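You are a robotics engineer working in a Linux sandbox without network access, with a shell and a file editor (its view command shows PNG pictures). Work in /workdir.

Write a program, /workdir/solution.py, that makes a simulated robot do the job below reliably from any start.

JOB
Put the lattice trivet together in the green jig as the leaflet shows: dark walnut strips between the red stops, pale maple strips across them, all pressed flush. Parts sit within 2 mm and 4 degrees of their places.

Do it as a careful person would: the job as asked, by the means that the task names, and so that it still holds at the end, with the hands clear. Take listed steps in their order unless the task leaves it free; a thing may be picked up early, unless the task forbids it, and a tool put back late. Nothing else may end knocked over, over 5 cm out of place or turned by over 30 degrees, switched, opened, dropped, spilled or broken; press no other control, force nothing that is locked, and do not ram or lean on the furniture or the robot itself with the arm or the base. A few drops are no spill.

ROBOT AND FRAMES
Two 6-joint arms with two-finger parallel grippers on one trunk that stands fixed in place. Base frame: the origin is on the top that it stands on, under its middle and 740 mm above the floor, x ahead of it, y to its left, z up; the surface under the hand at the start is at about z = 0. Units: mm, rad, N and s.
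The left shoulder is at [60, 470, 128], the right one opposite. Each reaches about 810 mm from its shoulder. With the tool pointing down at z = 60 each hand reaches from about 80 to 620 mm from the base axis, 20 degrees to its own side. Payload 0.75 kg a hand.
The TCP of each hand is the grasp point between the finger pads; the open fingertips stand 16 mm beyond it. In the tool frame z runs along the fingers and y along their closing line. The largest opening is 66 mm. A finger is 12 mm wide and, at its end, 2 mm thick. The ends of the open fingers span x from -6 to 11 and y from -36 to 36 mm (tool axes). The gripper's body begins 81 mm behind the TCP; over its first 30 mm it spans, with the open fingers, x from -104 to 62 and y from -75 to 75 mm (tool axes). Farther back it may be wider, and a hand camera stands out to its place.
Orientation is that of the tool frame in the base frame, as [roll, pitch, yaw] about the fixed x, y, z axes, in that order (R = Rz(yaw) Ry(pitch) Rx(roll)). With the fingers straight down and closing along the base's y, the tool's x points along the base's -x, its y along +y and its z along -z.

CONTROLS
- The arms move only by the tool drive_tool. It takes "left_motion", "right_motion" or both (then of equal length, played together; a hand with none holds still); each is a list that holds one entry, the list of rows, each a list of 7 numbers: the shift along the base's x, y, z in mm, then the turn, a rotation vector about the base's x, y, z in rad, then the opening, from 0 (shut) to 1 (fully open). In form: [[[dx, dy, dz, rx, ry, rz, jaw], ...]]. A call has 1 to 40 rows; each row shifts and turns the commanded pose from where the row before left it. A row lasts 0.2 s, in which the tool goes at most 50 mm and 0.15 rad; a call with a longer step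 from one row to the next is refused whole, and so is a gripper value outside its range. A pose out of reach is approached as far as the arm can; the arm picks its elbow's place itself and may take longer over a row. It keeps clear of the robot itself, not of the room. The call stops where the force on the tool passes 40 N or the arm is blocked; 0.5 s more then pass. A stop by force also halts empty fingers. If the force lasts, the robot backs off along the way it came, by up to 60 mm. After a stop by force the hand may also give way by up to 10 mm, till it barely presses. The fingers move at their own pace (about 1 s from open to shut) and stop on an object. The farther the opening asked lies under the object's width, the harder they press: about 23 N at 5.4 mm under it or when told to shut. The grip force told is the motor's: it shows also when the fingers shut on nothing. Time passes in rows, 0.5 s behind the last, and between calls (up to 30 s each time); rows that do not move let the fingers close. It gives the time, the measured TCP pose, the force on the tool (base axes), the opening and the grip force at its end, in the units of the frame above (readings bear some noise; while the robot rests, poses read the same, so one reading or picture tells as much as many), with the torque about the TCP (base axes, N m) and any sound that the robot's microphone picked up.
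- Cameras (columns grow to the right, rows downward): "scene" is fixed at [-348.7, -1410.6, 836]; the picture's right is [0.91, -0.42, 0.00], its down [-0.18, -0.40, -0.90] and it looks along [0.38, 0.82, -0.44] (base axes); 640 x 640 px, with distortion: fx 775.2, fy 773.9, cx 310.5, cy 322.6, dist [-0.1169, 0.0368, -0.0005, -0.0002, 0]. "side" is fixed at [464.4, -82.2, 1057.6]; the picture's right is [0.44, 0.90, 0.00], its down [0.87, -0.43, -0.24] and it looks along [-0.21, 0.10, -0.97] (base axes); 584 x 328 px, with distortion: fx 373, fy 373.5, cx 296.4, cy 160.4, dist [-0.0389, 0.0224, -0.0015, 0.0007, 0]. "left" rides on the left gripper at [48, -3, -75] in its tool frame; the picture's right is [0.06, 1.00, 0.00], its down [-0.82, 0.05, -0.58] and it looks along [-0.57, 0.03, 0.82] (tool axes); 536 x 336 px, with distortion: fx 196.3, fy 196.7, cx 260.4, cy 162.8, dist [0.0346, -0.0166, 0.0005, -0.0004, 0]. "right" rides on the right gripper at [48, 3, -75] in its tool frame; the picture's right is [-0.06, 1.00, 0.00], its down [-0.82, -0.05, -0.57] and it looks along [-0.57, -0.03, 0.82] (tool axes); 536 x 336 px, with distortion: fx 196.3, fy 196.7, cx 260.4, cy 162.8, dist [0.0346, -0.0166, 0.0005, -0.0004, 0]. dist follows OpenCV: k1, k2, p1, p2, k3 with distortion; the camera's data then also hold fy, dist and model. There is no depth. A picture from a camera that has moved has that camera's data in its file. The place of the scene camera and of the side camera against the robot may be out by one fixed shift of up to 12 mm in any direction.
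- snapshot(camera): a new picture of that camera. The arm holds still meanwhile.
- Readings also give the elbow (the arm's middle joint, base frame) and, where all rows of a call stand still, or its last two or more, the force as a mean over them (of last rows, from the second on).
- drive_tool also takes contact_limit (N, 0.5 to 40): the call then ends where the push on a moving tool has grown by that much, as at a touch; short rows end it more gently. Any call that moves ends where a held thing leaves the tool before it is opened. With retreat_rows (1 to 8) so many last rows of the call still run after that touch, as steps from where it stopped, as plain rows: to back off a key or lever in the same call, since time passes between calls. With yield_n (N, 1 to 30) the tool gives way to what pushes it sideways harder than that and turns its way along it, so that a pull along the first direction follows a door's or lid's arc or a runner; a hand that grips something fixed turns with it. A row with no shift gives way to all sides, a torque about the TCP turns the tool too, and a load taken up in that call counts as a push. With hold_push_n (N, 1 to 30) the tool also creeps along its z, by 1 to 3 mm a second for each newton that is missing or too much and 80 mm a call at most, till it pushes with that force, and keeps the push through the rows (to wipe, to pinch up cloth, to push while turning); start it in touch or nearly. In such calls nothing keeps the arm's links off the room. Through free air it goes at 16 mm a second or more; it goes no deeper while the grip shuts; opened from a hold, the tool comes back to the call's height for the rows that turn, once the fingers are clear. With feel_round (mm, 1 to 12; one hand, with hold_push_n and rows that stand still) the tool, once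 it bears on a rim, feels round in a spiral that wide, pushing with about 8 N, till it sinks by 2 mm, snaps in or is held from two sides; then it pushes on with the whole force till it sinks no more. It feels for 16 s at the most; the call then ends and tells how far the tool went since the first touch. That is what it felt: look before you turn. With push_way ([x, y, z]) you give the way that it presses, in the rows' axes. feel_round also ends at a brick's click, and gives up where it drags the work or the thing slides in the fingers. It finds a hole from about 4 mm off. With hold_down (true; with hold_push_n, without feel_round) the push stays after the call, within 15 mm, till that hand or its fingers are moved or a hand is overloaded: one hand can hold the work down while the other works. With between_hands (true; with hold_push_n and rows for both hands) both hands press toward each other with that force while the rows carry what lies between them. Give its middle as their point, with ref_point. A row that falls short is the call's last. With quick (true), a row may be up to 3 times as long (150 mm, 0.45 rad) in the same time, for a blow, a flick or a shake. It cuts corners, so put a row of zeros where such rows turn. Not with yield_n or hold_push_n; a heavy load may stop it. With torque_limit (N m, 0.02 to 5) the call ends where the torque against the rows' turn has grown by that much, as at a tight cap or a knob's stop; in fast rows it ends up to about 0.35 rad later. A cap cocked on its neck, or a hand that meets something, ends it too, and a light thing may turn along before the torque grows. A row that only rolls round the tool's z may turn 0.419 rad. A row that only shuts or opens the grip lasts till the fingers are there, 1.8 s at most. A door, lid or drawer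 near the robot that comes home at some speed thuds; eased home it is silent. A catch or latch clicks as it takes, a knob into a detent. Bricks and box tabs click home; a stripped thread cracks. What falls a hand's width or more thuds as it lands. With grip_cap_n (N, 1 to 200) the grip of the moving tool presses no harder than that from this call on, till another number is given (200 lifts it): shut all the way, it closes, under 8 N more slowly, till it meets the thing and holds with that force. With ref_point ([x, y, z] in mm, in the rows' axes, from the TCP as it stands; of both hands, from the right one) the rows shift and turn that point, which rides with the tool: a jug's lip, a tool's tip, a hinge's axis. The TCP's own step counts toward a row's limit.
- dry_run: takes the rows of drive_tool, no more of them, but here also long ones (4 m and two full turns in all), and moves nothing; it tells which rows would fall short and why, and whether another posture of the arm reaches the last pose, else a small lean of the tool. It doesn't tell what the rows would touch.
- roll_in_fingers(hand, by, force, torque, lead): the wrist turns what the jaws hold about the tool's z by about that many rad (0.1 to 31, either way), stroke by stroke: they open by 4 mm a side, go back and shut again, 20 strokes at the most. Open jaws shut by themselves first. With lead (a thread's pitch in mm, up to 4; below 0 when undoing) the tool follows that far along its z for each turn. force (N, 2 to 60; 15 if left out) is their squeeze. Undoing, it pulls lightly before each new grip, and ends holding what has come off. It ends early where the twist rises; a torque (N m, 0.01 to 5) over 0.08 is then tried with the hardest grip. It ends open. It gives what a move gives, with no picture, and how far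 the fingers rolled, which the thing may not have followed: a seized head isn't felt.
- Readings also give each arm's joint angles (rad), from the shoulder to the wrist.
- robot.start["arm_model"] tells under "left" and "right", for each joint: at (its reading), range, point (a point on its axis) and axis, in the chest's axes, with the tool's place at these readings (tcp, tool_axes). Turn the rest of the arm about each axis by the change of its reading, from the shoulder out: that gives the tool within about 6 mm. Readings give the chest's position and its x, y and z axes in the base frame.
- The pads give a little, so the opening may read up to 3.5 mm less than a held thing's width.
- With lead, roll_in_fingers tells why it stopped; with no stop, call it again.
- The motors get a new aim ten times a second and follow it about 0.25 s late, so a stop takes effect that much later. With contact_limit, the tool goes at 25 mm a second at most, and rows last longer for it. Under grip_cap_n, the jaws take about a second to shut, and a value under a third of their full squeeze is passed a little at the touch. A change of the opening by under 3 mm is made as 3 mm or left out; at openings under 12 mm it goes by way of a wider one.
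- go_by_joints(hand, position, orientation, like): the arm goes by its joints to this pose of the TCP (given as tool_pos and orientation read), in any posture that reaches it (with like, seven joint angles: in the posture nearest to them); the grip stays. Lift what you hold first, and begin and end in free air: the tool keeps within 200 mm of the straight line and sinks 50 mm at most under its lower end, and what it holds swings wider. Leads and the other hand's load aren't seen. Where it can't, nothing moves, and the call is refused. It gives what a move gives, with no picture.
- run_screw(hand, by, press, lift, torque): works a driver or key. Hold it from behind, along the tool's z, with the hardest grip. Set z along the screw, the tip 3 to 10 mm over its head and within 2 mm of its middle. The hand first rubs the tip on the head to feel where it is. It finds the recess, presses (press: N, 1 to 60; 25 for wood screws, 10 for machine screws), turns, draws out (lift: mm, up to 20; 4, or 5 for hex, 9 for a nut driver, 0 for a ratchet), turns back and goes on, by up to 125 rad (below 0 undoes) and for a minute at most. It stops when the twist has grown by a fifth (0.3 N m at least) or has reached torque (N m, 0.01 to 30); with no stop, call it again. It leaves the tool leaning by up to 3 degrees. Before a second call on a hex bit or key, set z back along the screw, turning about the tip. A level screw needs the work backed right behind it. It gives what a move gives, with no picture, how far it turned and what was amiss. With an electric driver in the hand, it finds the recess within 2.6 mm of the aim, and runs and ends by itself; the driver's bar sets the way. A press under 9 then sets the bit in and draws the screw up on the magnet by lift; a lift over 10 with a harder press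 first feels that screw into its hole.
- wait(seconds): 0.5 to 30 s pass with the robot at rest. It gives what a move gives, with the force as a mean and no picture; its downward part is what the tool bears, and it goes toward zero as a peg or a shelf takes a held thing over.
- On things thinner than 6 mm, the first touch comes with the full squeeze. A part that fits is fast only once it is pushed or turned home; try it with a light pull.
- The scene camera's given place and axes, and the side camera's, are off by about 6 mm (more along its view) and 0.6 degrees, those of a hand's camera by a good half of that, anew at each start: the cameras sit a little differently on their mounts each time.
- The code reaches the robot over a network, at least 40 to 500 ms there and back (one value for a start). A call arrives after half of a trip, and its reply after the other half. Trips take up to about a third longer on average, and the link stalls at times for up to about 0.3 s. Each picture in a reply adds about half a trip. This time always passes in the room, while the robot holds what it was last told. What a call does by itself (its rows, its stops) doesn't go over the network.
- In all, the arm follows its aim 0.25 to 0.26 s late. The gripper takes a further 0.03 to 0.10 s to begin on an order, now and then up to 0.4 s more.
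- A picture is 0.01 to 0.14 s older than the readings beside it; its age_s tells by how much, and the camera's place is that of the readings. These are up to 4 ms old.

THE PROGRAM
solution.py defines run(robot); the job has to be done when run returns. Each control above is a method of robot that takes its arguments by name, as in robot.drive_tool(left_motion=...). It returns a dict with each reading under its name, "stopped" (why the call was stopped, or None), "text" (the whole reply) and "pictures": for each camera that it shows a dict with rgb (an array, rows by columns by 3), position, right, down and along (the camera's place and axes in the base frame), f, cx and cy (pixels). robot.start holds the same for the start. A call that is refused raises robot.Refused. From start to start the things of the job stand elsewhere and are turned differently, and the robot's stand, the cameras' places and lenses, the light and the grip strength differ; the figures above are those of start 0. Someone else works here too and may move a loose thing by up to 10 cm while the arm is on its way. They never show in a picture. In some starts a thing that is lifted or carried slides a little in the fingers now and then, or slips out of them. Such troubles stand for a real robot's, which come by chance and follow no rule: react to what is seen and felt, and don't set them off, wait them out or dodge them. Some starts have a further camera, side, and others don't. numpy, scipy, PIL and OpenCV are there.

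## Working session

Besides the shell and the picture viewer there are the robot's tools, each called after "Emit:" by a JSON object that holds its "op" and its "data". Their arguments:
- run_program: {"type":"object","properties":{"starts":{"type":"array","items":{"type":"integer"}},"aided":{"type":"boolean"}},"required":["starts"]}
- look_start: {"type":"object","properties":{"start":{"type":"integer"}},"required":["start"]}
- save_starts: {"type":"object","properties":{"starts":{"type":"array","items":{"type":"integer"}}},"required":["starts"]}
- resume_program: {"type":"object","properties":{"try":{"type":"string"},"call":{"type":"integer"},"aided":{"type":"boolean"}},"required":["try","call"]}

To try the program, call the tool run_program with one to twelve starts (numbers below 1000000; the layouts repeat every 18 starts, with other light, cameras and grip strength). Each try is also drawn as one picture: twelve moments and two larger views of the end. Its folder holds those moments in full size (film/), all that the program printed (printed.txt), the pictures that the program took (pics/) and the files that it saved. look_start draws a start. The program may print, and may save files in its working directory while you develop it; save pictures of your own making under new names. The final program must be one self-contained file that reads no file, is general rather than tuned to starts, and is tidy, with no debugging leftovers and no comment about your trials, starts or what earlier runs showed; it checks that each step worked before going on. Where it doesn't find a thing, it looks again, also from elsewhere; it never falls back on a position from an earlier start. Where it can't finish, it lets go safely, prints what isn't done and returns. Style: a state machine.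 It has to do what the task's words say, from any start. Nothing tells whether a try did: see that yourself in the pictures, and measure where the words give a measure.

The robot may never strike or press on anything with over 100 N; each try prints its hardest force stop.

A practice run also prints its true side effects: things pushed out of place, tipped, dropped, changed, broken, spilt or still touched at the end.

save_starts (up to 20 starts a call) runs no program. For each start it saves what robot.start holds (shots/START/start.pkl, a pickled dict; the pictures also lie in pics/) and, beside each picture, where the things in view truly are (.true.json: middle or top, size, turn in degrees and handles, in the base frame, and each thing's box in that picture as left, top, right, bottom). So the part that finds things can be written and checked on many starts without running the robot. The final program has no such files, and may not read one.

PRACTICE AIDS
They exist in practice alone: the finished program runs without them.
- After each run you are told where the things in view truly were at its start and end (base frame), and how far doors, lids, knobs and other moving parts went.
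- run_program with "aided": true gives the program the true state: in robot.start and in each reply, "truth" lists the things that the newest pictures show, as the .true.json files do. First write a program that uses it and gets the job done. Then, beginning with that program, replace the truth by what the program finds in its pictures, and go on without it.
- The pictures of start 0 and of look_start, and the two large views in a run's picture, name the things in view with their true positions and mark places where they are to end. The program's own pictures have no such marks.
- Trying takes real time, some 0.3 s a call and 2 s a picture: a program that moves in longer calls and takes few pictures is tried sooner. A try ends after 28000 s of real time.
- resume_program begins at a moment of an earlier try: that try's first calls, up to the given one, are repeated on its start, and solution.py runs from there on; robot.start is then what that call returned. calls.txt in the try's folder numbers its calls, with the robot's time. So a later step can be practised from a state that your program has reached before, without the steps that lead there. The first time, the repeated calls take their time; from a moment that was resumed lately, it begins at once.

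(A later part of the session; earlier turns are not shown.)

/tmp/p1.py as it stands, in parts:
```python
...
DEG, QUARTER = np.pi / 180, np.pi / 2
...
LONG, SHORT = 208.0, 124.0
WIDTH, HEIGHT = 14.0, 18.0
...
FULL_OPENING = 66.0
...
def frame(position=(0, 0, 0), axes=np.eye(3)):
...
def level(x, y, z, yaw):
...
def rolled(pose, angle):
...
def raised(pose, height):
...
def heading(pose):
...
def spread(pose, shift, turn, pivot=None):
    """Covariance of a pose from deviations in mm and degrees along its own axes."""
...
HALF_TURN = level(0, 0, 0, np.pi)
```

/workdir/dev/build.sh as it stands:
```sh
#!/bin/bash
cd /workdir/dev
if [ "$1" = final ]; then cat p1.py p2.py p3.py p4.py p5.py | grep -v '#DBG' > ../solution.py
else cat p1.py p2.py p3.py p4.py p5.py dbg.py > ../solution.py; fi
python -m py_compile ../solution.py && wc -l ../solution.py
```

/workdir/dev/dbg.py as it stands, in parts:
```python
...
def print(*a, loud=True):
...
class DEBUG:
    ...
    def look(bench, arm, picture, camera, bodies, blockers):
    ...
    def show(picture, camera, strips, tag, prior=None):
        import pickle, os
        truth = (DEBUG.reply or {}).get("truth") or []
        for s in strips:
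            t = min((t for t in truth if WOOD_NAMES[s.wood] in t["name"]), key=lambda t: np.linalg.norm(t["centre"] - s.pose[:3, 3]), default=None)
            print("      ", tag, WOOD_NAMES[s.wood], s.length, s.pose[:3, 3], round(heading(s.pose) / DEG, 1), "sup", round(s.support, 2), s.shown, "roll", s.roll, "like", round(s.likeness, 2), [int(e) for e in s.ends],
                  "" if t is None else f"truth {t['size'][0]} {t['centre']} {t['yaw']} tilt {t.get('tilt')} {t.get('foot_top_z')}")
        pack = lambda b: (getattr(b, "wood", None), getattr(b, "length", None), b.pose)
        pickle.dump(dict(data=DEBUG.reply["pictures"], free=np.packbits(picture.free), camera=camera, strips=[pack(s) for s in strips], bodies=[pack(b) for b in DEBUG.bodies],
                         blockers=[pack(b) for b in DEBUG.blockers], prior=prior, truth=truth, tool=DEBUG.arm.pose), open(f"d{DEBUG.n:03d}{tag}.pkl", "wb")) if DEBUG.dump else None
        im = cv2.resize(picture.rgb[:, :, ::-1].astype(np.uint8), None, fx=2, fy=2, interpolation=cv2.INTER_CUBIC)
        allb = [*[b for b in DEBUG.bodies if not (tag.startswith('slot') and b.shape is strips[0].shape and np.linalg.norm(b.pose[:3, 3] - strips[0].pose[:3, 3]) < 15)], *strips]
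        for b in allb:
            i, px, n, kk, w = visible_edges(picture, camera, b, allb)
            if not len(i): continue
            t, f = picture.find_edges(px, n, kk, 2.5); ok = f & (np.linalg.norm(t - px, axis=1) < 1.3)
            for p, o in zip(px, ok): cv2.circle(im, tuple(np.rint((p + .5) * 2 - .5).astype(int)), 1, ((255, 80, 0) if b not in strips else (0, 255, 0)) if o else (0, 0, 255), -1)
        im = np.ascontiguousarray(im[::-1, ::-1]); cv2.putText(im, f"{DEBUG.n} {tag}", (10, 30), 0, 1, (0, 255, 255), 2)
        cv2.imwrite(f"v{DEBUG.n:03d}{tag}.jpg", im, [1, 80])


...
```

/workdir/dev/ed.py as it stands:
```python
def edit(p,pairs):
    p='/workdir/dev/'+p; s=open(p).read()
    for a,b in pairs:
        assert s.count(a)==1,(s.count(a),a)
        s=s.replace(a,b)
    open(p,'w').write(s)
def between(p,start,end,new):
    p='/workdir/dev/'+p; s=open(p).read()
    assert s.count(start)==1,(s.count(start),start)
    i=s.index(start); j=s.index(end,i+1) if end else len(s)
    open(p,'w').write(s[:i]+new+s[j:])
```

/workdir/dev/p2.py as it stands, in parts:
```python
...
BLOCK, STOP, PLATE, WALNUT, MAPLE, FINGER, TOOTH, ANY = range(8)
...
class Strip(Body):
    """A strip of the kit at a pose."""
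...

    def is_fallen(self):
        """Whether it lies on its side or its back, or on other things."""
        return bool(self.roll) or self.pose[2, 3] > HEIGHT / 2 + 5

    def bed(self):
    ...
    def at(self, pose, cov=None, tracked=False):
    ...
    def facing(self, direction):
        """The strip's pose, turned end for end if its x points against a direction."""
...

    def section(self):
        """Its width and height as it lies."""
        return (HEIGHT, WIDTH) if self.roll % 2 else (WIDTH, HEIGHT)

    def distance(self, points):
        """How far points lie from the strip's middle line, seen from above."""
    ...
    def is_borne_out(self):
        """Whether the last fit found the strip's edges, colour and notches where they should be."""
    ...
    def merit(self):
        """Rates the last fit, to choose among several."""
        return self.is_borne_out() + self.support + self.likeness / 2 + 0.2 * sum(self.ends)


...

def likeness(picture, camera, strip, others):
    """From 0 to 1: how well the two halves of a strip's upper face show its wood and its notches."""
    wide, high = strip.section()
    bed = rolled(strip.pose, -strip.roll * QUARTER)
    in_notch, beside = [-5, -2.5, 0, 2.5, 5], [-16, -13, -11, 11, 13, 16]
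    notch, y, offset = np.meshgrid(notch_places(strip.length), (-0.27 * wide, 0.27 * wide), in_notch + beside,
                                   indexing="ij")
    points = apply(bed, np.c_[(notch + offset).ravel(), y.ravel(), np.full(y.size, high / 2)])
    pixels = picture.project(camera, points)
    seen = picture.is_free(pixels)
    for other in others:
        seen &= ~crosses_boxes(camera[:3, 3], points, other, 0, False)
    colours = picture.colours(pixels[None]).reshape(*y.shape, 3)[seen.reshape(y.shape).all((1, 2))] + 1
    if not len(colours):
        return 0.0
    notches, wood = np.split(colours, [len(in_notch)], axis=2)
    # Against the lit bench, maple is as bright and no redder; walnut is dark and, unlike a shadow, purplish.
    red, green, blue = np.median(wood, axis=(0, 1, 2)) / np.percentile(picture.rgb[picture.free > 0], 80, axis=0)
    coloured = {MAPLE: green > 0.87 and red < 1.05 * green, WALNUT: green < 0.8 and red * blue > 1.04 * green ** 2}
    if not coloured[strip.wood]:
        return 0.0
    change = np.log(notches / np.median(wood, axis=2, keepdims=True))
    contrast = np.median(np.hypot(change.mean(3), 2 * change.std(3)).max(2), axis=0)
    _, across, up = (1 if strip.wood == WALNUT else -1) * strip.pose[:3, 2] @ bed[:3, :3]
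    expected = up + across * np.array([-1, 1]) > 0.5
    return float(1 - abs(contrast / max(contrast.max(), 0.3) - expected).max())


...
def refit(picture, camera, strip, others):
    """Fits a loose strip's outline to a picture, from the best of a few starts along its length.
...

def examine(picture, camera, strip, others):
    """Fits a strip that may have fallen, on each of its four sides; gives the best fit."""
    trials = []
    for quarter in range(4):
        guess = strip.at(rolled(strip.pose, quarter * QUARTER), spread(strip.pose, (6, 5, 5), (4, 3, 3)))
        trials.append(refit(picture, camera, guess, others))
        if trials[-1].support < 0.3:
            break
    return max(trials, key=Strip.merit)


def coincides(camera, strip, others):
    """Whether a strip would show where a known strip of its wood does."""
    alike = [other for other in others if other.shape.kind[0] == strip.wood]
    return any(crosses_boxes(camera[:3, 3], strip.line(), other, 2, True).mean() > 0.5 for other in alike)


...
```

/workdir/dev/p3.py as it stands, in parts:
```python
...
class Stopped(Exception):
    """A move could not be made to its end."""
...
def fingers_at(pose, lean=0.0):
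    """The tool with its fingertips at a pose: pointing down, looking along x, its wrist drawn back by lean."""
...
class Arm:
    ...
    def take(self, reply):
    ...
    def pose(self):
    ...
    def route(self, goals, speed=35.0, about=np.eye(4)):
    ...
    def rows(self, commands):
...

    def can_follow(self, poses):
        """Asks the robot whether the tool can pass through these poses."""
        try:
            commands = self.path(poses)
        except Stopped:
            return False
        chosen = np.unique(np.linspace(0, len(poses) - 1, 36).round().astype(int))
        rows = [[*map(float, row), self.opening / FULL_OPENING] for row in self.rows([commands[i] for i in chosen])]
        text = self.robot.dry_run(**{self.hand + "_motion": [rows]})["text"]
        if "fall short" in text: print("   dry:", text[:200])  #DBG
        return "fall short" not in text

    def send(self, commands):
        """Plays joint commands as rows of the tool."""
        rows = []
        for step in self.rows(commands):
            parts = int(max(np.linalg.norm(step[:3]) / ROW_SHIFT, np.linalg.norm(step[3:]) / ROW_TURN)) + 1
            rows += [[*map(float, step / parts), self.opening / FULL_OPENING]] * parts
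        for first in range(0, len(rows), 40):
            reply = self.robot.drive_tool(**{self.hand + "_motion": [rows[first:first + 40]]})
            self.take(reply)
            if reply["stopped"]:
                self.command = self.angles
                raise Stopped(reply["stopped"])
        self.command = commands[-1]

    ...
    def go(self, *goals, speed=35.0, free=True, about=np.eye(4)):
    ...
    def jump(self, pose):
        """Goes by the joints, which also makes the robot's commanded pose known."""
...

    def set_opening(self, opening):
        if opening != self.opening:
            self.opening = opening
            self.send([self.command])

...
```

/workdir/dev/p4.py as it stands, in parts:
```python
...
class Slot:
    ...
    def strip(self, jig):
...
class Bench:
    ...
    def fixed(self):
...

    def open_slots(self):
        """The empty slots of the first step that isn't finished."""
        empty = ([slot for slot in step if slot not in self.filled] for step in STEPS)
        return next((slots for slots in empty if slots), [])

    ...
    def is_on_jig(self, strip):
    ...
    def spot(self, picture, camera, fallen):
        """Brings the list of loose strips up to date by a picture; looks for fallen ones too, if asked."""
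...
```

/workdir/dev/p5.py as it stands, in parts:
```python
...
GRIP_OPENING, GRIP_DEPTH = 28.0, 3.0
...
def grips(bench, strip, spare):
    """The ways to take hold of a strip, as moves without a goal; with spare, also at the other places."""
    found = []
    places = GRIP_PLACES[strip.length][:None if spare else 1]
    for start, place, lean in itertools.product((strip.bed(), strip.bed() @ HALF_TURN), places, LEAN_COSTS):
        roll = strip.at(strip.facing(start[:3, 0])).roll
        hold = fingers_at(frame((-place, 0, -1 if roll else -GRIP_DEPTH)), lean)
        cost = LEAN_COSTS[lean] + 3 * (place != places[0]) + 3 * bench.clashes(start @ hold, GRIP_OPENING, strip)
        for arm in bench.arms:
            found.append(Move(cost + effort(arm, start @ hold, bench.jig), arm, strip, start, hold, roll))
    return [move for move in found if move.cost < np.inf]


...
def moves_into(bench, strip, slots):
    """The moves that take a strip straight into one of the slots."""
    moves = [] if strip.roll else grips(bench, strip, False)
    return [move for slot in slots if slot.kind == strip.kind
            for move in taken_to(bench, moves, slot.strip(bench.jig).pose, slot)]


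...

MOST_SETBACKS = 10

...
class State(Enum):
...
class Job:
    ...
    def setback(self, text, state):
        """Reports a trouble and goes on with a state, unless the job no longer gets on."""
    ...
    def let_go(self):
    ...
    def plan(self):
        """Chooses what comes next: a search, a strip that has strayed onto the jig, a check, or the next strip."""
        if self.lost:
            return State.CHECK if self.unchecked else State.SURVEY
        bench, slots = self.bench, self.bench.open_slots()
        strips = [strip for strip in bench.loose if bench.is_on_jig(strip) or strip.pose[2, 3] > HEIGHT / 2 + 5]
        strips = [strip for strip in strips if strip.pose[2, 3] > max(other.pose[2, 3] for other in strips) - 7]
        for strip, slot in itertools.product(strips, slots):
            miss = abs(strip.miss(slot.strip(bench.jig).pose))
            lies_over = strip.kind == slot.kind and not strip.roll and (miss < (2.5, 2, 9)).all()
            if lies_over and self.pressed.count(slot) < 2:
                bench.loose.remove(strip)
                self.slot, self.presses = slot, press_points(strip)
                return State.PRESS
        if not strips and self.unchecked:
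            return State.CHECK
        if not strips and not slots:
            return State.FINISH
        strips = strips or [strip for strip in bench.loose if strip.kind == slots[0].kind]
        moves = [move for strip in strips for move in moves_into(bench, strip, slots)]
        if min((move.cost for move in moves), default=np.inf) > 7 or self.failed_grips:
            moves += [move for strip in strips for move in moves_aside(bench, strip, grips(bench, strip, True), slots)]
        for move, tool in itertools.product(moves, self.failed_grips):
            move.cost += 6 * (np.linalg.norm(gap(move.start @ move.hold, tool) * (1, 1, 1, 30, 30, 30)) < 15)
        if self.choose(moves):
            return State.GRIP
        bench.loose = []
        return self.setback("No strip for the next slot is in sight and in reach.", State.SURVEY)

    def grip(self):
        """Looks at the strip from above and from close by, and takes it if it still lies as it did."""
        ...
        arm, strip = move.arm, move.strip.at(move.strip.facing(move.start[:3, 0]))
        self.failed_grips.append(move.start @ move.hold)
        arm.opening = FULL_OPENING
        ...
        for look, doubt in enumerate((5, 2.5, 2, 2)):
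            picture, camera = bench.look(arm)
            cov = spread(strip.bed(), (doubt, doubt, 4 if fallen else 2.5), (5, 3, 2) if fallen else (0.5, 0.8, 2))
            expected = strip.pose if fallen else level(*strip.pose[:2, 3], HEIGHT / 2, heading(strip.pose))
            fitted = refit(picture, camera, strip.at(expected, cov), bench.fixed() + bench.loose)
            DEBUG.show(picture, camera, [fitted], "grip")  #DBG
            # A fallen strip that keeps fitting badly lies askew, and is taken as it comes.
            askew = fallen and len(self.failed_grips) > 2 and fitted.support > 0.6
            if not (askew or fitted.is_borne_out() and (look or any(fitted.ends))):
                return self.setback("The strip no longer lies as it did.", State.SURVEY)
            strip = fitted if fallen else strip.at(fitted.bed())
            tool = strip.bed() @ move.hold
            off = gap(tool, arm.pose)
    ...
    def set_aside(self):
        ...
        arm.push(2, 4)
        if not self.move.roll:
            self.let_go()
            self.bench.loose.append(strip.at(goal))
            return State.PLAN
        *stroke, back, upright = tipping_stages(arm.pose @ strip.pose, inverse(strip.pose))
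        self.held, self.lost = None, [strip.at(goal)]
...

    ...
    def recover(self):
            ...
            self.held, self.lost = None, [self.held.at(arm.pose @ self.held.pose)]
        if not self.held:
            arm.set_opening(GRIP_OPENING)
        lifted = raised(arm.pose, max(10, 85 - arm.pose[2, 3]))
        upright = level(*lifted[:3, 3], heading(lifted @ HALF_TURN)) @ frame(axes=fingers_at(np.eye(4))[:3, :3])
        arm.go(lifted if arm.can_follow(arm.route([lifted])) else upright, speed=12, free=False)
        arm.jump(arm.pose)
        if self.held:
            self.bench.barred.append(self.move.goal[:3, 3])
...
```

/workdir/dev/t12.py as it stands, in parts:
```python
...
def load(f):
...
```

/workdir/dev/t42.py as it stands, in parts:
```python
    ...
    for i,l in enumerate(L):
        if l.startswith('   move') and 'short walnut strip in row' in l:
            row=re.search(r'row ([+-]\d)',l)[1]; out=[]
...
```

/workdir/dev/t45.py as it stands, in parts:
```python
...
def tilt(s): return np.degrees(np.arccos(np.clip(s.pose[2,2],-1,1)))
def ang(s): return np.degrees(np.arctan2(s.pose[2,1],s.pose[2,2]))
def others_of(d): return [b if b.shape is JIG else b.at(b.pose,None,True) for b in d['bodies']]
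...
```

```bash
cd /workdir; grep -v "^      look\|hover\|pushed\|  level\|  over\|inhand\|   tip\|^   grip\|calib" runs/028_start214/log.txt | awk '/pic=21[6-9]/{p=1} p' | sed -E 's/ +/ /g; s/\[ /[/g; s/walnut/W/; s/maple/M/; s/ way .*//; s/strip in row //; s/truth 208//' | cut -c1-130 | head -70; cat dev/t39.py
```

```text
== CARRY t=1992.9 pic=217
 TESTDROP 29/28 roll 0
CARRY: test drop
== RECOVER t=2003.1 pic=217
 RECOVER right 0.0 [312.4 -125.7 75.4] [0.3 0.3 -2.6]
== PLAN t=2005.8 pic=217
== CHECK t=2005.8 pic=217
 slot4-1 M 208.0 [371.5 -166.8 19.6] -0.7 sup 0.97 106 roll 0 like 0.94 [0, 1] .0 [370.0, -162.0, 21.0] 0.0 tilt 0 [12.0, 30.0]
 check long M -1 [0.5 0. -2. 0.5 0. -0.8]
== PLAN t=2008.0 pic=218
== SURVEY t=2008.0 pic=218
 slot4+0 M 208.0 [371.6 -125.8 21.6] -0.9 sup 0.68 146 roll 0 like 0.86 [1, 1] .0 [371.0, -124.0, 26.0] 0.0 tilt 44 [14.0, 37.0]
 slot4+0 M 208.0 [371.1 -133.8 22.8] -0.7 sup 0.9 165 roll 0 like 0.0 [1, 1] .0 [371.0, -124.0, 26.0] 0.0 tilt 44 [14.0, 37.0]
 slot4+1 M 208.0 [372.3 -85.4 22.1] -1.2 sup 0.64 108 roll 0 like 0.0 [0, 1] .0 [371.0, -124.0, 26.0] 0.0 tilt 44 [14.0, 37.0]
 slot4+1 M 208.0 [384.9 -84.3 16.1] -0.4 sup 0.76 103 roll 0 like 0.0 [1, 1] .0 [371.0, -124.0, 26.0] 0.0 tilt 44 [14.0, 37.0]
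 spot M 208.0 [372.5 -126.2 27.9] -0.7 sup 0.88 176 roll 0 like 0.88 [1, 1] .0 [371.0, -124.0, 26.0] 0.0 tilt 44 [14.0, 37.0]
== PLAN t=2010.3 pic=219
 move right 1.1 long M +0 [372.5 -126.2 27.9] -0.7 [371.6 -124.8 21. ] -0.7 [-60. 0. 13.5] roll 0
== GRIP t=2010.3 pic=219
 grip M 208.0 [369.7 -126.1 32.9] -0.7 sup 0.84 176 roll 0 like 0.87 [1, 0] .0 [371.0, -124.0, 26.0] 0.0 tilt 44 [14.0, 37.0]
The strip no longer lies as it did.
== SURVEY t=2019.1 pic=220
 slot4+0 M 208.0 [371.5 -125.8 21.9] -0.9 sup 0.69 153 roll 0 like 0.8 [1, 1] .0 [371.0, -124.0, 26.0] 0.0 tilt 44 [14.0, 37.0]
 slot4+0 M 208.0 [372.6 -125.8 25.6] -0.8 sup 0.75 188 roll 0 like 0.83 [1, 1] .0 [371.0, -124.0, 26.0] 0.0 tilt 44 [14.0, 37.0]
 slot4+1 M 208.0 [372.1 -86.1 19.3] -1.3 sup 0.45 101 roll 0 like 0.0 [0, 1] .0 [371.0, -124.0, 26.0] 0.0 tilt 44 [14.0, 37.0]
 slot4+1 M 208.0 [385.2 -85. 13.3] -0.3 sup 0.64 81 roll 0 like 0.0 [1, 1] .0 [371.0, -124.0, 26.0] 0.0 tilt 44 [14.0, 37.0]
 spot M 208.0 [372.6 -125.8 25.6] -0.8 sup 0.75 188 roll 0 like 0.83 [1, 1] .0 [371.0, -124.0, 26.0] 0.0 tilt 44 [14.0, 37.0]
 slot4+0 M 208.0 [371.5 -125.9 23.2] -0.7 sup 0.73 174 roll 0 like 0.77 [1, 1] .0 [371.0, -124.0, 26.0] 0.0 tilt 44 [14.0, 37.0]
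 slot4+1 M 208.0 [372.2 -84.8 17.7] -0.7 sup 0.6 102 roll 0 like 0.0 [0, 0] .0 [371.0, -124.0, 26.0] 0.0 tilt 44 [14.0, 37.0]
 slot4+1 M 208.0 [363.2 -84.3 19.3] -0.3 sup 0.67 113 roll 0 like 0.0 [1, 0] .0 [371.0, -124.0, 26.0] 0.0 tilt 44 [14.0, 37.0]
 spot M 208.0 [372.3 -126.1 23.5] -0.7 sup 0.85 176 roll 0 like 0.77 [1, 1] .0 [371.0, -124.0, 26.0] 0.0 tilt 44 [14.0, 37.0]
 slot4+0 M 208.0 [371.5 -125.9 21.8] -0.5 sup 0.66 147 roll 0 like 0.73 [1, 1] .0 [371.0, -124.0, 26.0] 0.0 tilt 44 [14.0, 37.0]
 slot4+0 M 208.0 [370.5 -126.1 25.2] -0.6 sup 0.73 188 roll 0 like 0.79 [1, 1] .0 [371.0, -124.0, 26.0] 0.0 tilt 44 [14.0, 37.0]
 slot4+1 M 208.0 [371.9 -85.1 17.4] -0.7 sup 0.58 100 roll 0 like 0.0 [1, 0] .0 [371.0, -124.0, 26.0] 0.0 tilt 44 [14.0, 37.0]
 slot4+1 M 208.0 [370.1 -86.4 20. ] -0.8 sup 0.51 103 roll 0 like 0.0 [1, 0] .0 [371.0, -124.0, 26.0] 0.0 tilt 44 [14.0, 37.0]
 spot M 208.0 [370.5 -126.1 25.2] -0.6 sup 0.73 188 roll 0 like 0.79 [1, 1] .0 [371.0, -124.0, 26.0] 0.0 tilt 44 [14.0, 37.0]
 slot4+0 M 208.0 [371.6 -125.8 24.2] -0.7 sup 0.9 109 roll 0 like 0.78 [1, 1] .0 [371.0, -124.0, 26.0] 0.0 tilt 44 [14.0, 37.0]
 slot4+1 M 208.0 [372.1 -85.4 15.7] -0.9 sup 0.64 67 roll 0 like 0.0 [0, 0] .0 [371.0, -124.0, 26.0] 0.0 tilt 44 [14.0, 37.0]
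 slot4+1 M 208.0 [362.7 -85.4 20.3] -0.1 sup 0.71 81 roll 0 like 0.0 [1, 0] .0 [371.0, -124.0, 26.0] 0.0 tilt 44 [14.0, 37.0]
 spot M 208.0 [371.6 -125.8 24.2] -0.7 sup 0.9 109 roll 0 like 0.78 [1, 1] .0 [371.0, -124.0, 26.0] 0.0 tilt 44 [14.0, 37.0]
 slot4+0 M 208.0 [371.6 -125.3 19.5] -0.8 sup 1.0 69 roll 0 like 0.89 [1, 1] .0 [371.0, -124.0, 26.0] 0.0 tilt 44 [14.0, 37.0]
 spot M 208.0 [371.6 -125.3 19.5] -0.8 sup 1.0 69 roll 0 like 0.89 [1, 1] .0 [371.0, -124.0, 26.0] 0.0 tilt 44 [14.0, 37.0]
== PLAN t=2071.8 pic=225
== PRESS t=2071.8 pic=225
 pressed [1.4 1.4 7.4] F [-0.2 -1. 15.5]
 pressed [1.2 1.5 7.2] F [0.9 0.1 22.8]
 pressed [0.5 0.9 7.6] F [-2. -2.3 13.3]
 pressed [0.4 0.9 7.5] F [-0.5 0.8 19.3]
The long M +0 is not in its place.
== PLAN t=2097.3 pic=227
== SURVEY t=2097.3 pic=227
 slot4+0 M 208.0 [371.8 -125.1 20.8] -0.9 sup 0.62 120 roll 0 like 0.87 [1, 1] .0 [371.0, -124.0, 26.0] 0.0 tilt 43 [14.0, 37.0]
 slot4+0 M 208.0 [370.7 -133.2 17.3] -0.7 sup 0.98 138 roll 0 like 0.0 [1, 1] .0 [371.0, -124.0, 26.0] 0.0 tilt 43 [14.0, 37.0]
 slot4+1 M 208.0 [372.2 -84.8 21.1] -0.7 sup 0.57 103 roll 0 like 0.0 [0, 1] .0 [371.0, -124.0, 26.0] 0.0 tilt 43 [14.0, 37.0]
 slot4+1 M 208.0 [377. -86. 19.1] -0.8 sup 0.48 103 roll 0 like 0.0 [0, 1] .0 [371.0, -124.0, 26.0] 0.0 tilt 43 [14.0, 37.0]
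 spot M 208.0 [372.9 -125.6 28.5] -0.6 sup 0.88 176 roll 0 like 0.9 [1, 1] .0 [371.0, -124.0, 26.0] 0.0 tilt 43 [14.0, 37.0]
== PLAN t=2102.6 pic=228
 move right 7.1 long M +0 [372.9 -125.6 28.5] -0.6 [371.6 -124.8 21. ] -0.7 [-60. 0. 13.5] roll 0
== GRIP t=2102.6 pic=228
 grip M 208.0 [370.5 -125.9 31.8] -0.8 sup 0.86 176 roll 0 like 0.89 [1, 0] .0 [371.0, -124.0, 26.0] 0.0 tilt 43 [14.0, 37.0]
 grip M 208.0 [371.5 -125.7 33.4] -0.4 sup 0.79 176 roll 0 like 0.72 [1, 0] .0 [371.0, -124.0, 26.0] 0.0 tilt 43 [14.0, 37.0]
The strip no longer lies as it did.
== SURVEY t=2114.9 pic=230
 slot4+0 M 208.0 [371.8 -125.1 21.1] -0.9 sup 0.63 120 roll 0 like 0.82 [1, 1] .0 [371.0, -124.0, 26.0] 0.0 tilt 43 [14.0, 37.0]
 slot4+0 M 208.0 [370.8 -133.1 17.8] -0.8 sup 0.95 149 roll 0 like 0.0 [1, 1] .0 [371.0, -124.0, 26.0] 0.0 tilt 43 [14.0, 37.0]
 slot4+1 M 208.0 [372.3 -85.1 22.5] -0.5 sup 0.63 111 roll 0 like 0.0 [0, 1] .0 [371.0, -124.0, 26.0] 0.0 tilt 43 [14.0, 37.0]
 slot4+1 M 208.0 [376.4 -85.8 21.6] -1.0 sup 0.59 108 roll 0 like 0.0 [0, 1] .0 [371.0, -124.0, 26.0] 0.0 tilt 43 [14.0, 37.0]
 spot M 208.0 [373. -125.7 27.2] -0.7 sup 0.89 176 roll 0 like 0.86 [1, 1] .0 [371.0, -124.0, 26.0] 0.0 tilt 43 [14.0, 37.0]
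== PLAN t=2117.6 pic=231
 move right 7.1 long M +0 [373. -125.7 27.2] 179.3 [371.6 -124.8 21. ] 179.3 [-60. 0. 13.5] roll 0
# replay a survey offline: python t39.py RUN first last fallen
__name__='x'; exec(open('/workdir/dev/t32.py').read().split("if sys.argv[1:]==['b']")[0])
def replay(run,a,b,fallen,keep=False):
    B=Bench([])
    for i,f in enumerate(f for f in sorted(glob.glob(f'/workdir/runs/{run}/d*spot.pkl')) if a<=int(f.split('/d')[-1][:3])<=b):
        d=load(f); B.jig=d['bodies'][0].pose; T=truths(d,(0,0,0))
        B.filled=[sl for st in STEPS for sl in st if any(x.shape is sl.strip(B.jig).shape and abs(x.pose-sl.strip(B.jig).pose).max()<3 for x in d['bodies'])]
        if i==0 and keep: B.loose=d['blockers']
        old=list(B.loose); B.spot(d['pic'],d['camera'],fallen)
        print(f[-11:-8],'-',sum(s not in B.loose for s in old),'+',[(s.wood,int(s.length),s.roll,round(s.support,2),round(s.likeness,2),round(err(s,T)[0])) for s in B.loose if s not in old])
        if not any(map(B.lacks,KIT)): print('all'); break
if len(sys.argv)>3: replay(sys.argv[1],int(sys.argv[2]),int(sys.argv[3]),int(sys.argv[4]),len(sys.argv)>5)
```

```bash
cd /workdir; python - <<'EOF'
exec(open('/workdir/dev/ed.py').read())
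edit('p2.py',[('''def likeness(picture, camera, strip, others):
    """From 0 to 1: how well the two halves of a strip's upper face show its wood and its notches."""
    wide, high = strip.section()
    bed = rolled(strip.pose, -strip.roll * QUARTER)
''','''def likeness(picture, camera, strip, others):
    """From 0 to 1: how well the best of a strip's upper faces shows its wood and its notches."""
    upper = [quarter for quarter in range(4) if rolled(strip.pose, -quarter * QUARTER)[2, 2] > 0.5]
    return max((face_likeness(picture, camera, strip, quarter, others) for quarter in upper), default=0.0)


def face_likeness(picture, camera, strip, quarter, others):
    """The likeness of the face that is on top at a roll of so many quarter turns, taken half by half."""
    wide, high = (HEIGHT, WIDTH) if quarter % 2 else (WIDTH, HEIGHT)
    bed = rolled(strip.pose, -quarter * QUARTER)
'''),
('''    coloured = {MAPLE: green > 0.87 and red < 1.05 * green, WALNUT: green < 0.8 and red * blue > 1.04 * green ** 2}
''','''    coloured = {MAPLE: green > 0.87 * (1 + bed[2, 2]) / 2 and red < 1.05 * green,
                WALNUT: green < 0.8 and red * blue > 1.04 * green ** 2}
'''),
('''    def section(self):
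        """Its width and height as it lies."""
        return (HEIGHT, WIDTH) if self.roll % 2 else (WIDTH, HEIGHT)

''','')])
EOF
grep -n "section()" dev/p?.py
cat > dev/t47.py <<'EOF'
__name__='x'; exec(open('/workdir/dev/t45.py').read())
def two(f):
    d=load(f); P,C=d['pic'],d['camera']; rows=[]
    for s in d['strips']:
        T=[t for t in d['truth'] if WOOD_NAMES[s.wood] in t['name'] and t['size'][0]==s.length]
        if not T: continue
        t=min(T,key=lambda t:np.linalg.norm(t['centre']-s.pose[:3,3]))
        if np.linalg.norm((t['centre']-s.pose[:3,3])[:2])>25 or not (t['tilt']>3 or t['centre'][2]>12): continue
        O=others_of(d)+[b for b in d['blockers'] if np.linalg.norm(b.pose[:2,3]-s.pose[:2,3])>20]
        out=[]
        for k in range(8):
            r=refit(P,C,s.at(rolled(s.bed(),k*45*DEG),spread(s.pose,(6,5,5),(4,3,3))),O)
            out.append(dict(k=k,tilt=tilt(r),ang=ang(r),z=r.pose[2,3],s=r.support,l=r.likeness,e=sum(r.ends),b=r.is_borne_out(),tr=r.tracked,n=r.shown))
        rows.append(dict(f=f,wood=s.wood,tilt=t['tilt'],z=t['centre'][2],out=out,old=(tilt(s),s.pose[2,3])))
    return rows
def pre(f):
    d=pickle.load(open(f,'rb'))
    return any(s[2][2,3]>13 or s[2][2,2]<0.9 for s in d['strips'])
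__name__='__main__'
import multiprocessing as mp
two.__module__='__main__'; sys.modules['__main__'].two=two
fs=[f for f in sorted(glob.glob('/workdir/runs/02[3-8]_*/d*grip.pkl')+glob.glob('/workdir/runs/02[3-8]_*/d*spot.pkl')) if pre(f)]
print(len(fs))
with mp.Pool(2) as p: R=sum(p.map(two,fs,1),[])
pickle.dump(R,open('/workdir/tmp/R47.pkl','wb')); print(len(R))
EOF
export OMP_NUM_THREADS=1; time python dev/t47.py
```

```text
509
450
real	3m48.617s
user	7m18.138s
sys	0m9.287s
```

```bash
cd /workdir; cat > dev/t48.py <<'EOF'
import pickle,collections,numpy as np
R=pickle.load(open('/workdir/tmp/R47.pkl','rb'))
def ev(name,merit,odd=True,show=False):
    c=collections.Counter(); 
    for r in R:
        cls=('W' if r['wood']==3 else 'M')+('a' if 15<r['tilt']%90<75 else 'q')+r['f'][-8]
        o=[x for x in r['out'] if x['k']%2==0 or odd and x['z']>15]
        b=max(o,key=merit)
        good=abs(b['tilt']-r['tilt'])<22 and abs(b['z']-r['z'])<(4 if cls[2]=='g' else 9)
        c[cls,'n']+=1; c[cls,'ok']+=good
        if show and not good and cls[1]=='q' and b['k']%2: print(r['f'][14:],r['tilt'],r['z'],[(round(x['ang']),round(x['z']),round(x['s'],2),round(x['l'],2),x['e']) for x in sorted(o,key=merit,reverse=True)[:2]])
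    print(name.ljust(26),' '.join(f"{k}:{c[k,'ok']}/{c[k,'n']}" for k in sorted({k for k,_ in c})))
m0=lambda x:x['b']+x['s']+x['l']/2+0.2*x['e']
ev('4 only',m0,False); ev('8',m0)
for ws in (2,3):
    ev(f'4 ws{ws}',lambda x:x['b']+ws*x['s']+x['l']/2+0.2*x['e'],False)
    ev(f'8 ws{ws}',lambda x:x['b']+ws*x['s']+x['l']/2+0.2*x['e'])
    ev(f'8 ws{ws} -.05',lambda x:x['b']+ws*x['s']+x['l']/2+0.2*x['e']-0.05*(x['k']%2))
    ev(f'8 ws{ws} -.15',lambda x:x['b']+ws*x['s']+x['l']/2+0.2*x['e']-0.15*(x['k']%2))
ev('8 ws2',lambda x:x['b']+2*x['s']+x['l']/2+0.2*x['e']-0.05*(x['k']%2),show=True)
c=collections.Counter()
for r in R:
    cls=('W' if r['wood']==3 else 'M')+('a' if 15<r['tilt']%90<75 else 'q')+r['f'][-8]
    c[cls]+=abs(r['old'][0]-r['tilt'])<22 and abs(r['old'][1]-r['z'])<(4 if cls[2]=='g' else 9)
print(sorted(c.items()))
EOF
python dev/t48.py
```

```text
4 only                     Mag:0/62 Mas:0/78 Mqg:96/99 Mqs:53/54 Wag:3/10 Was:5/14 Wqg:73/84 Wqs:43/49
8                          Mag:52/62 Mas:62/78 Mqg:96/99 Mqs:53/54 Wag:6/10 Was:10/14 Wqg:72/84 Wqs:41/49
4 ws2                      Mag:0/62 Mas:0/78 Mqg:96/99 Mqs:53/54 Wag:3/10 Was:6/14 Wqg:73/84 Wqs:44/49
8 ws2                      Mag:52/62 Mas:64/78 Mqg:96/99 Mqs:53/54 Wag:6/10 Was:12/14 Wqg:72/84 Wqs:43/49
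8 ws2 -.05                 Mag:52/62 Mas:60/78 Mqg:96/99 Mqs:53/54 Wag:6/10 Was:11/14 Wqg:72/84 Wqs:44/49
8 ws2 -.15                 Mag:51/62 Mas:50/78 Mqg:96/99 Mqs:53/54 Wag:6/10 Was:10/14 Wqg:72/84 Wqs:44/49
4 ws3                      Mag:0/62 Mas:1/78 Mqg:96/99 Mqs:53/54 Wag:3/10 Was:5/14 Wqg:72/84 Wqs:42/49
8 ws3                      Mag:52/62 Mas:65/78 Mqg:96/99 Mqs:53/54 Wag:6/10 Was:12/14 Wqg:71/84 Wqs:42/49
8 ws3 -.05                 Mag:52/62 Mas:62/78 Mqg:96/99 Mqs:53/54 Wag:6/10 Was:11/14 Wqg:71/84 Wqs:43/49
8 ws3 -.15                 Mag:52/62 Mas:58/78 Mqg:96/99 Mqs:53/54 Wag:6/10 Was:11/14 Wqg:71/84 Wqs:43/49
024_start28/d090grip.pkl 2 24.0 [(129, 15, 0.94, 0.77, 1), (0, 26, 0.88, 0.9, 0)]
024_start32/d059spot.pkl 90 7.0 [(57, 25, 0.95, 0.97, 1), (91, 29, 0.82, 0.92, 2)]
025_start38/d051grip.pkl 90 7.0 [(128, 35, 0.79, 0.98, 2), (50, 32, 0.79, 0.45, 2)]
8 ws2                      Mag:52/62 Mas:60/78 Mqg:96/99 Mqs:53/54 Wag:6/10 Was:11/14 Wqg:72/84 Wqs:44/49
[('Mag', np.int64(2)), ('Mas', np.int64(0)), ('Mqg', np.int64(94)), ('Mqs', np.int64(53)), ('Wag', np.int64(6)), ('Was', np.int64(8)), ('Wqg', np.int64(76)), ('Wqs', np.int64(43))]
```

```bash
cd /workdir; cat >> dev/t48.py <<'EOF'
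print()
n=0
for r in R:
    b=max([x for x in r['out'] if x['k']%2==0 or x['z']>15],key=m0)
    if not 15<r['tilt']%90<75:
        n+=r['z']<10
        if abs(b['z']-r['z'])>4 and r['f'][-8]=='g' or abs(b['tilt']-r['tilt'])>22 or abs(b['z']-r['z'])>9: print(r['f'][14:-4],r['wood'],r['tilt'],r['z'],'old',np.round(r['old']),'new',(round(b['ang']),round(b['z']),round(b['s'],2),round(b['l'],2),b['e']))
print(n)
EOF
python dev/t48.py | tail -28
```

```text
8 ws2                      Mag:52/62 Mas:60/78 Mqg:96/99 Mqs:53/54 Wag:6/10 Was:11/14 Wqg:72/84 Wqs:44/49
[('Mag', np.int64(2)), ('Mas', np.int64(0)), ('Mqg', np.int64(94)), ('Mqs', np.int64(53)), ('Wag', np.int64(6)), ('Was', np.int64(8)), ('Wqg', np.int64(76)), ('Wqs', np.int64(43))]

023_start25/d025spot 3 0 21.0 old [ 2. 20.] new (23, 17, 0.76, 0.35, 2)
024_start28/d088spot 3 2 24.0 old [ 2. 31.] new (38, 22, 0.82, 0.94, 2)
024_start28/d089grip 3 2 24.0 old [ 1. 29.] new (39, 22, 0.82, 0.96, 2)
024_start28/d090grip 3 2 24.0 old [ 2. 24.] new (129, 15, 0.94, 0.77, 1)
024_start31/d090spot 4 0 39.0 old [ 1. 27.] new (0, 26, 0.99, 0.94, 2)
024_start31/d091grip 4 0 39.0 old [ 2. 31.] new (0, 33, 0.98, 0.93, 2)
024_start32/d059spot 3 90 7.0 old [97. 35.] new (91, 29, 0.82, 0.92, 2)
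024_start32/d062spot 3 90 7.0 old [80. 30.] new (81, 32, 0.85, 0.69, 2)
024_start32/d071spot 3 90 7.0 old [91.  7.] new (174, 15, 0.87, 0.6, 2)
024_start32/d081grip 3 90 7.0 old [91.  6.] new (78, 21, 0.83, 0.92, 1)
024_start33/d132grip 4 180 9.0 old [177.   5.] new (179, 4, 0.98, 0.98, 2)
024_start33/d133grip 4 180 9.0 old [178.   4.] new (-179, 4, 0.82, 0.87, 2)
025_start38/d051grip 3 90 7.0 old [70. 25.] new (128, 35, 0.79, 0.98, 2)
026_start46/d102grip 3 0 21.0 old [10. 23.] new (-5, 28, 0.84, 0.73, 1)
026_start46/d103grip 3 0 21.0 old [13. 22.] new (-179, 15, 0.94, 0.0, 1)
026_start46/d104grip 3 0 21.0 old [14. 22.] new (-180, 20, 0.9, 0.51, 1)
028_start202/d053grip 3 1 24.0 old [ 5. 31.] new (2, 35, 0.81, 0.91, 2)
028_start202/d057grip 3 1 24.0 old [ 4. 15.] new (27, 17, 0.57, 0.93, 1)
028_start202/d058grip 3 1 24.0 old [ 7. 22.] new (1, 17, 0.86, 1.0, 1)
028_start205/d114spot 3 90 19.0 old [90. 36.] new (90, 34, 0.98, 0.98, 2)
028_start212/d045grip 3 90 7.0 old [87. 20.] new (87, 20, 0.8, 0.93, 1)
028_start212/d099spot 3 5 26.0 old [ 7. 38.] new (55, 36, 0.91, 0.78, 2)
028_start212/d105grip 3 5 26.0 old [ 7. 43.] new (-1, 43, 0.83, 0.77, 1)
028_start212/d112spot 3 5 26.0 old [ 2. 37.] new (48, 35, 0.95, 0.81, 2)
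158
```

```bash
cd /workdir; python - <<'EOF'
exec(open('/workdir/dev/ed.py').read())
edit('p2.py',[('''    def is_fallen(self):
        """Whether it lies on its side or its back, or on other things."""
        return bool(self.roll) or self.pose[2, 3] > HEIGHT / 2 + 5
''','''    def is_askew(self):
        """Whether it lies on one of its long edges, as in a notch or against another strip."""
        return abs(self.pose[2, 1:3]).min() > np.sin(25 * DEG)

    def is_upright(self):
        return not self.roll and not self.is_askew()

    def is_raised(self):
        return self.pose[2, 3] > HEIGHT / 2 + 5

    def is_fallen(self):
        """Whether it lies otherwise than upright on the bench."""
        return self.is_raised() or not self.is_upright()
'''),
('''        return self.is_borne_out() + self.support + self.likeness / 2 + 0.2 * sum(self.ends)''',
 '''        return self.is_borne_out() + 1.5 * self.support + self.likeness / 2 + 0.2 * sum(self.ends)''')])
between('p2.py','def examine(','def coincides(','''def examine(picture, camera, strip, others):
    """Fits a strip that may have fallen: on each of its sides and, if it lies on something, on each edge."""
    def trial(bed, roll):
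        return refit(picture, camera, strip.at(rolled(bed, roll), spread(bed, (6, 5, 5), (4, 3, 3))), others)

    trials = [trial(strip.bed(), 0)]
    if trials[0].support > 0.3:
        trials += [trial(strip.bed(), quarter * QUARTER) for quarter in (1, 2, 3)]
    best = max(trials, key=Strip.merit)
    if best.is_raised() and 0.55 < best.support < 0.95:
        trials += filter(Strip.is_raised, [trial(best.bed(), (quarter + 0.5) * QUARTER) for quarter in range(4)])
    return max(trials, key=Strip.merit)


''')
edit('p3.py',[('''            reply = self.robot.drive_tool(**{self.hand + "_motion": [rows[first:first + 40]]})
            self.take(reply)
            if reply["stopped"]:
                self.command = self.angles
                raise Stopped(reply["stopped"])
''','''            reply = self.robot.drive_tool(**self.motion(rows[first:first + 40]))
            self.take(reply)
            if reply["stopped"] or "approached as far as" in reply["text"]:
                print("   SHORT", [line for line in reply["text"].split("\\n") if "approached" in line])  #DBG
                self.command = self.angles
                raise Stopped(reply["stopped"] or "the arm fell short of its aim")
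'''),
('''            rows += [[*map(float, step / parts), self.opening / FULL_OPENING]] * parts
''','''            rows += [step / parts] * parts
'''),
('''        rows = [[*map(float, row), self.opening / FULL_OPENING] for row in self.rows([commands[i] for i in chosen])]
        text = self.robot.dry_run(**{self.hand + "_motion": [rows]})["text"]
        if "fall short" in text: print("   dry:", text[:200])  #DBG
        return "fall short" not in text
''','''        return self.can_play(self.rows([commands[i] for i in chosen]))
'''),
('''    def can_follow(self, poses):
        """Asks the robot whether the tool can pass through these poses."""
''','''    def motion(self, rows):
        return {self.hand + "_motion": [[[*map(float, row), self.opening / FULL_OPENING] for row in rows]]}

    def can_play(self, rows):
        text = self.robot.dry_run(**self.motion(rows))["text"]
        if "fall short" in text: print("   dry:", text[:200])  #DBG
        return "fall short" not in text

    def can_follow(self, poses):
        """Asks the robot whether the tool can pass through these poses."""
'''),
('''    def set_opening(self, opening):''','''    def lift_off(self, height):
        """Lifts the tool from where it has stopped: straight up, else toward its shoulder or off the trunk."""
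        place = self.pose[:2, 3]
        slants = [way / np.linalg.norm(way) for way in (self.shoulder[:2] - place, place)]
        ways = [[np.r_[slant, 1, 0, 0, 0] * height / 8] * 8 for slant in (np.zeros(2), *slants)]
        self.take(self.robot.drive_tool(**self.motion(next(filter(self.can_play, ways), ways[0]))))
        self.jump(self.pose)

    def set_opening(self, opening):''')])
edit('p5.py',[('''        if not self.held:
            arm.set_opening(GRIP_OPENING)
        lifted = raised(arm.pose, max(10, 85 - arm.pose[2, 3]))
        upright = level(*lifted[:3, 3], heading(lifted @ HALF_TURN)) @ frame(axes=fingers_at(np.eye(4))[:3, :3])
        arm.go(lifted if arm.can_follow(arm.route([lifted])) else upright, speed=12, free=False)
        arm.jump(arm.pose)
''','''        if not self.held:
            with suppress(Stopped):
                arm.set_opening(GRIP_OPENING)
        arm.lift_off(max(20, 95 - arm.pose[2, 3]))
'''),
('MOST_SETBACKS = 10','MOST_SETBACKS = 16'),
('''        roll = strip.at(strip.facing(start[:3, 0])).roll
        hold = fingers_at(frame((-place, 0, -1 if roll else -GRIP_DEPTH)), lean)
''','''        roll = 0 if strip.is_askew() else strip.at(strip.facing(start[:3, 0])).roll
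        hold = fingers_at(frame((-place, 0, -1 if roll else -GRIP_DEPTH - strip.is_askew())), lean)
'''),
('''    moves = [] if strip.roll else grips(bench, strip, False)''','''    moves = grips(bench, strip, False) if strip.is_upright() else []'''),
('''bench.is_on_jig(strip) or strip.pose[2, 3] > HEIGHT / 2 + 5]''','''bench.is_on_jig(strip) or strip.is_raised()]'''),
('''strip.kind == slot.kind and not strip.roll and''','''strip.kind == slot.kind and strip.is_upright() and'''),
('''            picture, camera = bench.look(arm)
            cov = spread(strip.bed(), (doubt, doubt, 4 if fallen else 2.5), (5, 3, 2) if fallen else (0.5, 0.8, 2))
            expected = strip.pose if fallen else level(*strip.pose[:2, 3], HEIGHT / 2, heading(strip.pose))
            fitted = refit(picture, camera, strip.at(expected, cov), bench.fixed() + bench.loose)
            DEBUG.show(picture, camera, [fitted], "grip")  #DBG
            # A fallen strip that keeps fitting badly lies askew, and is taken as it comes.
            askew = fallen and len(self.failed_grips) > 2 and fitted.support > 0.6
            if not (askew or fitted.is_borne_out() and (look or any(fitted.ends))):
                return self.setback("The strip no longer lies as it did.", State.SURVEY)
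            strip = fitted if fallen else strip.at(fitted.bed())
''','''            fitted = bench.find_again(arm, strip, doubt, fallen)
            # A fallen strip that keeps fitting badly is taken as it comes.
            if not (fallen and len(self.failed_grips) > 3 and fitted.support > 0.6):
                if not (fitted.is_borne_out() and (look or any(fitted.ends))):
                    return self.setback("The strip no longer lies as it did.", State.SURVEY)
                if not move.strip.is_askew() and (fitted.is_askew() or (fitted.roll - move.roll) % 4):
                    bench.loose.append(fitted)
                    self.lost = []
                    return self.setback("The strip lies on another side than it seemed to.", State.PLAN)
            strip = fitted if fallen else strip.at(fitted.bed())
'''),
('''        if not self.move.roll:
            self.let_go()
            self.bench.loose.append(strip.at(goal))
''','''        if not self.move.roll:
            # One that was held askew may fall to either side.
            (self.bench.loose if arm.width < WIDTH + 1.5 else self.lost).append(strip.at(goal))
            self.let_go()
''')])
edit('p4.py',[('''    def open_slots(self):''','''    def find_again(self, arm, strip, doubt, fallen):
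        """Fits a strip to a new picture, near where it was seen; a fallen one, if need be, on any side."""
        picture, camera = self.look(arm)
        others = self.fixed() + self.loose
        pose = strip.pose if fallen else level(*strip.pose[:2, 3], HEIGHT / 2, heading(strip.pose))
        cov = spread(strip.bed(), (doubt, doubt, 4 if fallen else 2.5), (5, 3, 2) if fallen else (0.5, 0.8, 2))
        fitted = refit(picture, camera, strip.at(pose, cov), others)
        if fallen and not (fitted.is_borne_out() and fitted.support > 0.88):
            fitted = max(fitted, examine(picture, camera, strip, others), key=lambda each: each.merit()
                         + 0.15 * (each is fitted))
        DEBUG.show(picture, camera, [fitted], "grip")  #DBG
        return fitted

    def open_slots(self):''')])
edit('dbg.py',[('"roll", s.roll,','"roll", round(np.arctan2(s.pose[2, 1], s.pose[2, 2]) / DEG),')])
EOF
grep -n "merit" dev/p?.py; dev/build.sh
```

```text
dev/p2.py:185:    def merit(self):
dev/p2.py:554:        merit = cv2.GaussianBlur((steps / (2 + abs(steps))).astype(np.float32), (9, 1), 2)
dev/p2.py:563:        score = merit[np.arange(len(index)), columns] @ weight - 1.5 * unlikely
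dev/p2.py:584:    best = max(trials, key=Strip.merit)
dev/p2.py:599:    best = max(trials, key=Strip.merit)
dev/p2.py:602:    return max(trials, key=Strip.merit)
dev/p4.py:130:            fitted = max(fitted, examine(picture, camera, strip, others), key=lambda each: each.merit()
dev/p4.py:176:        for strip in sorted(rivals, key=Strip.merit, reverse=True):
1958 ../solution.py
```

```bash
cd /workdir; python - <<'EOF'
exec(open('/workdir/dev/ed.py').read())
edit('p4.py',[('''            fitted = max(fitted, examine(picture, camera, strip, others), key=lambda each: each.merit()
                         + 0.15 * (each is fitted))
''','''            rival = examine(picture, camera, strip, others)
            fitted = rival if rival.merit() > fitted.merit() + 0.15 else fitted
''')])
EOF
dev/build.sh; export OMP_NUM_THREADS=1; python dev/t35.py | cut -c1-260 | tail -32; for a in "028_start214 219 225" "028_start207 133 135" "028_start205 160 160" "023_start27 71 74"; do echo $a; python dev/t39.py $a 1 1; done
```

```text
1958 ../solution.py

 015_start20 w3 t8 [148. -35.  21.] w3 t93 [236. -14.  36.] w3 t2 [92. 26. 32.] w4 t11 [121. -76.  28.] w4 t8 [ 64. -53.  23.] : 107v!(39,1.0,0.95) 109v++ 111v++ 
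 015_start20 w3 t2 [194. -66.  25.] w3 t90 [258. -20.  23.] w3 t140 [110.  63.  18.] w4 t21 [158. -93.  30.] w4 t1 [ 76. -11.  28.] : 130v+ 131v+!(99r,0.91,0.92) 132v+ 134v 135v++!(99r,0.99,0.91)!(99r,0.94,0.87) 136v+ 137v!(12,0.91,0.96) 
 015_start20 w3 t2 [198. -73.  25.] w3 t90 [258. -20.  23.] w3 t90 [113.  74.  15.] w3 t90 [  25. -100.    7.] w4 t5 [ 71. -21.  33.] w4 t5 [69.  5. 17.] : 154v!(12,0.94,0.99) 159- 160v!(17,1.0,0.96) 161- 162v!(99r,0.82,0.79)!(99r,0.87,0.93) 163-+ 164v 
 015_start39 w3 t89 [ 374. -127.   23.] w3 t90 [ 299. -112.   23.] : 045v!(15r,0.8,0.3) 046v++ 048v++ 051v!(8,0.94,0.99)+ 054v 
 015_start39 w3 t89 [ 374. -127.   23.] w3 t90 [ 300. -111.   23.] : 058v+ 061v+ 
 021_start23 w4 t0 [377. -57.  39.] : 048v+ 
 021_start39 w3 t90 [ 386. -132.   23.] w3 t87 [ 287. -114.   34.] w3 t0 [ 263. -123.   21.] : 058v+ 059v+ 060v+ 061v+ 062v 063- 064v!(16,0.96,0.98) 
 021_start39 w3 t90 [ 386. -132.   23.] w3 t90 [225.  -8.   7.] w3 t0 [ 263. -123.   21.] : 084v 085v+ 090v+ 091- 092v+ 093v++ 094v!(14,0.94,0.98) 
 021_start39 w3 t90 [ 386. -132.   23.] w3 t90 [225.  -8.   7.] : 121- 122v+ 123- 124- 125- 126- 127v!(17,0.96,0.98) 
 021_start39 w3 t90 [ 386. -132.   23.] : 149- 151- 153- 154- 158- 
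time 12.089844871969785 26.005268573760986
028_start214 219 225
219 - 0 + [(4, 208, 0, 1.0, 0.76, 7)]
all
028_start207 133 135
133 - 0 + [(4, 124, -1, 1.0, 0.99, 5)]
all
028_start205 160 160
160 - 0 + [(4, 208, 0, 0.98, 0.92, 4)]
all
023_start27 71 74
071 - 0 + [(4, 208, -1, 0.97, 0.99, 6)]
all
```

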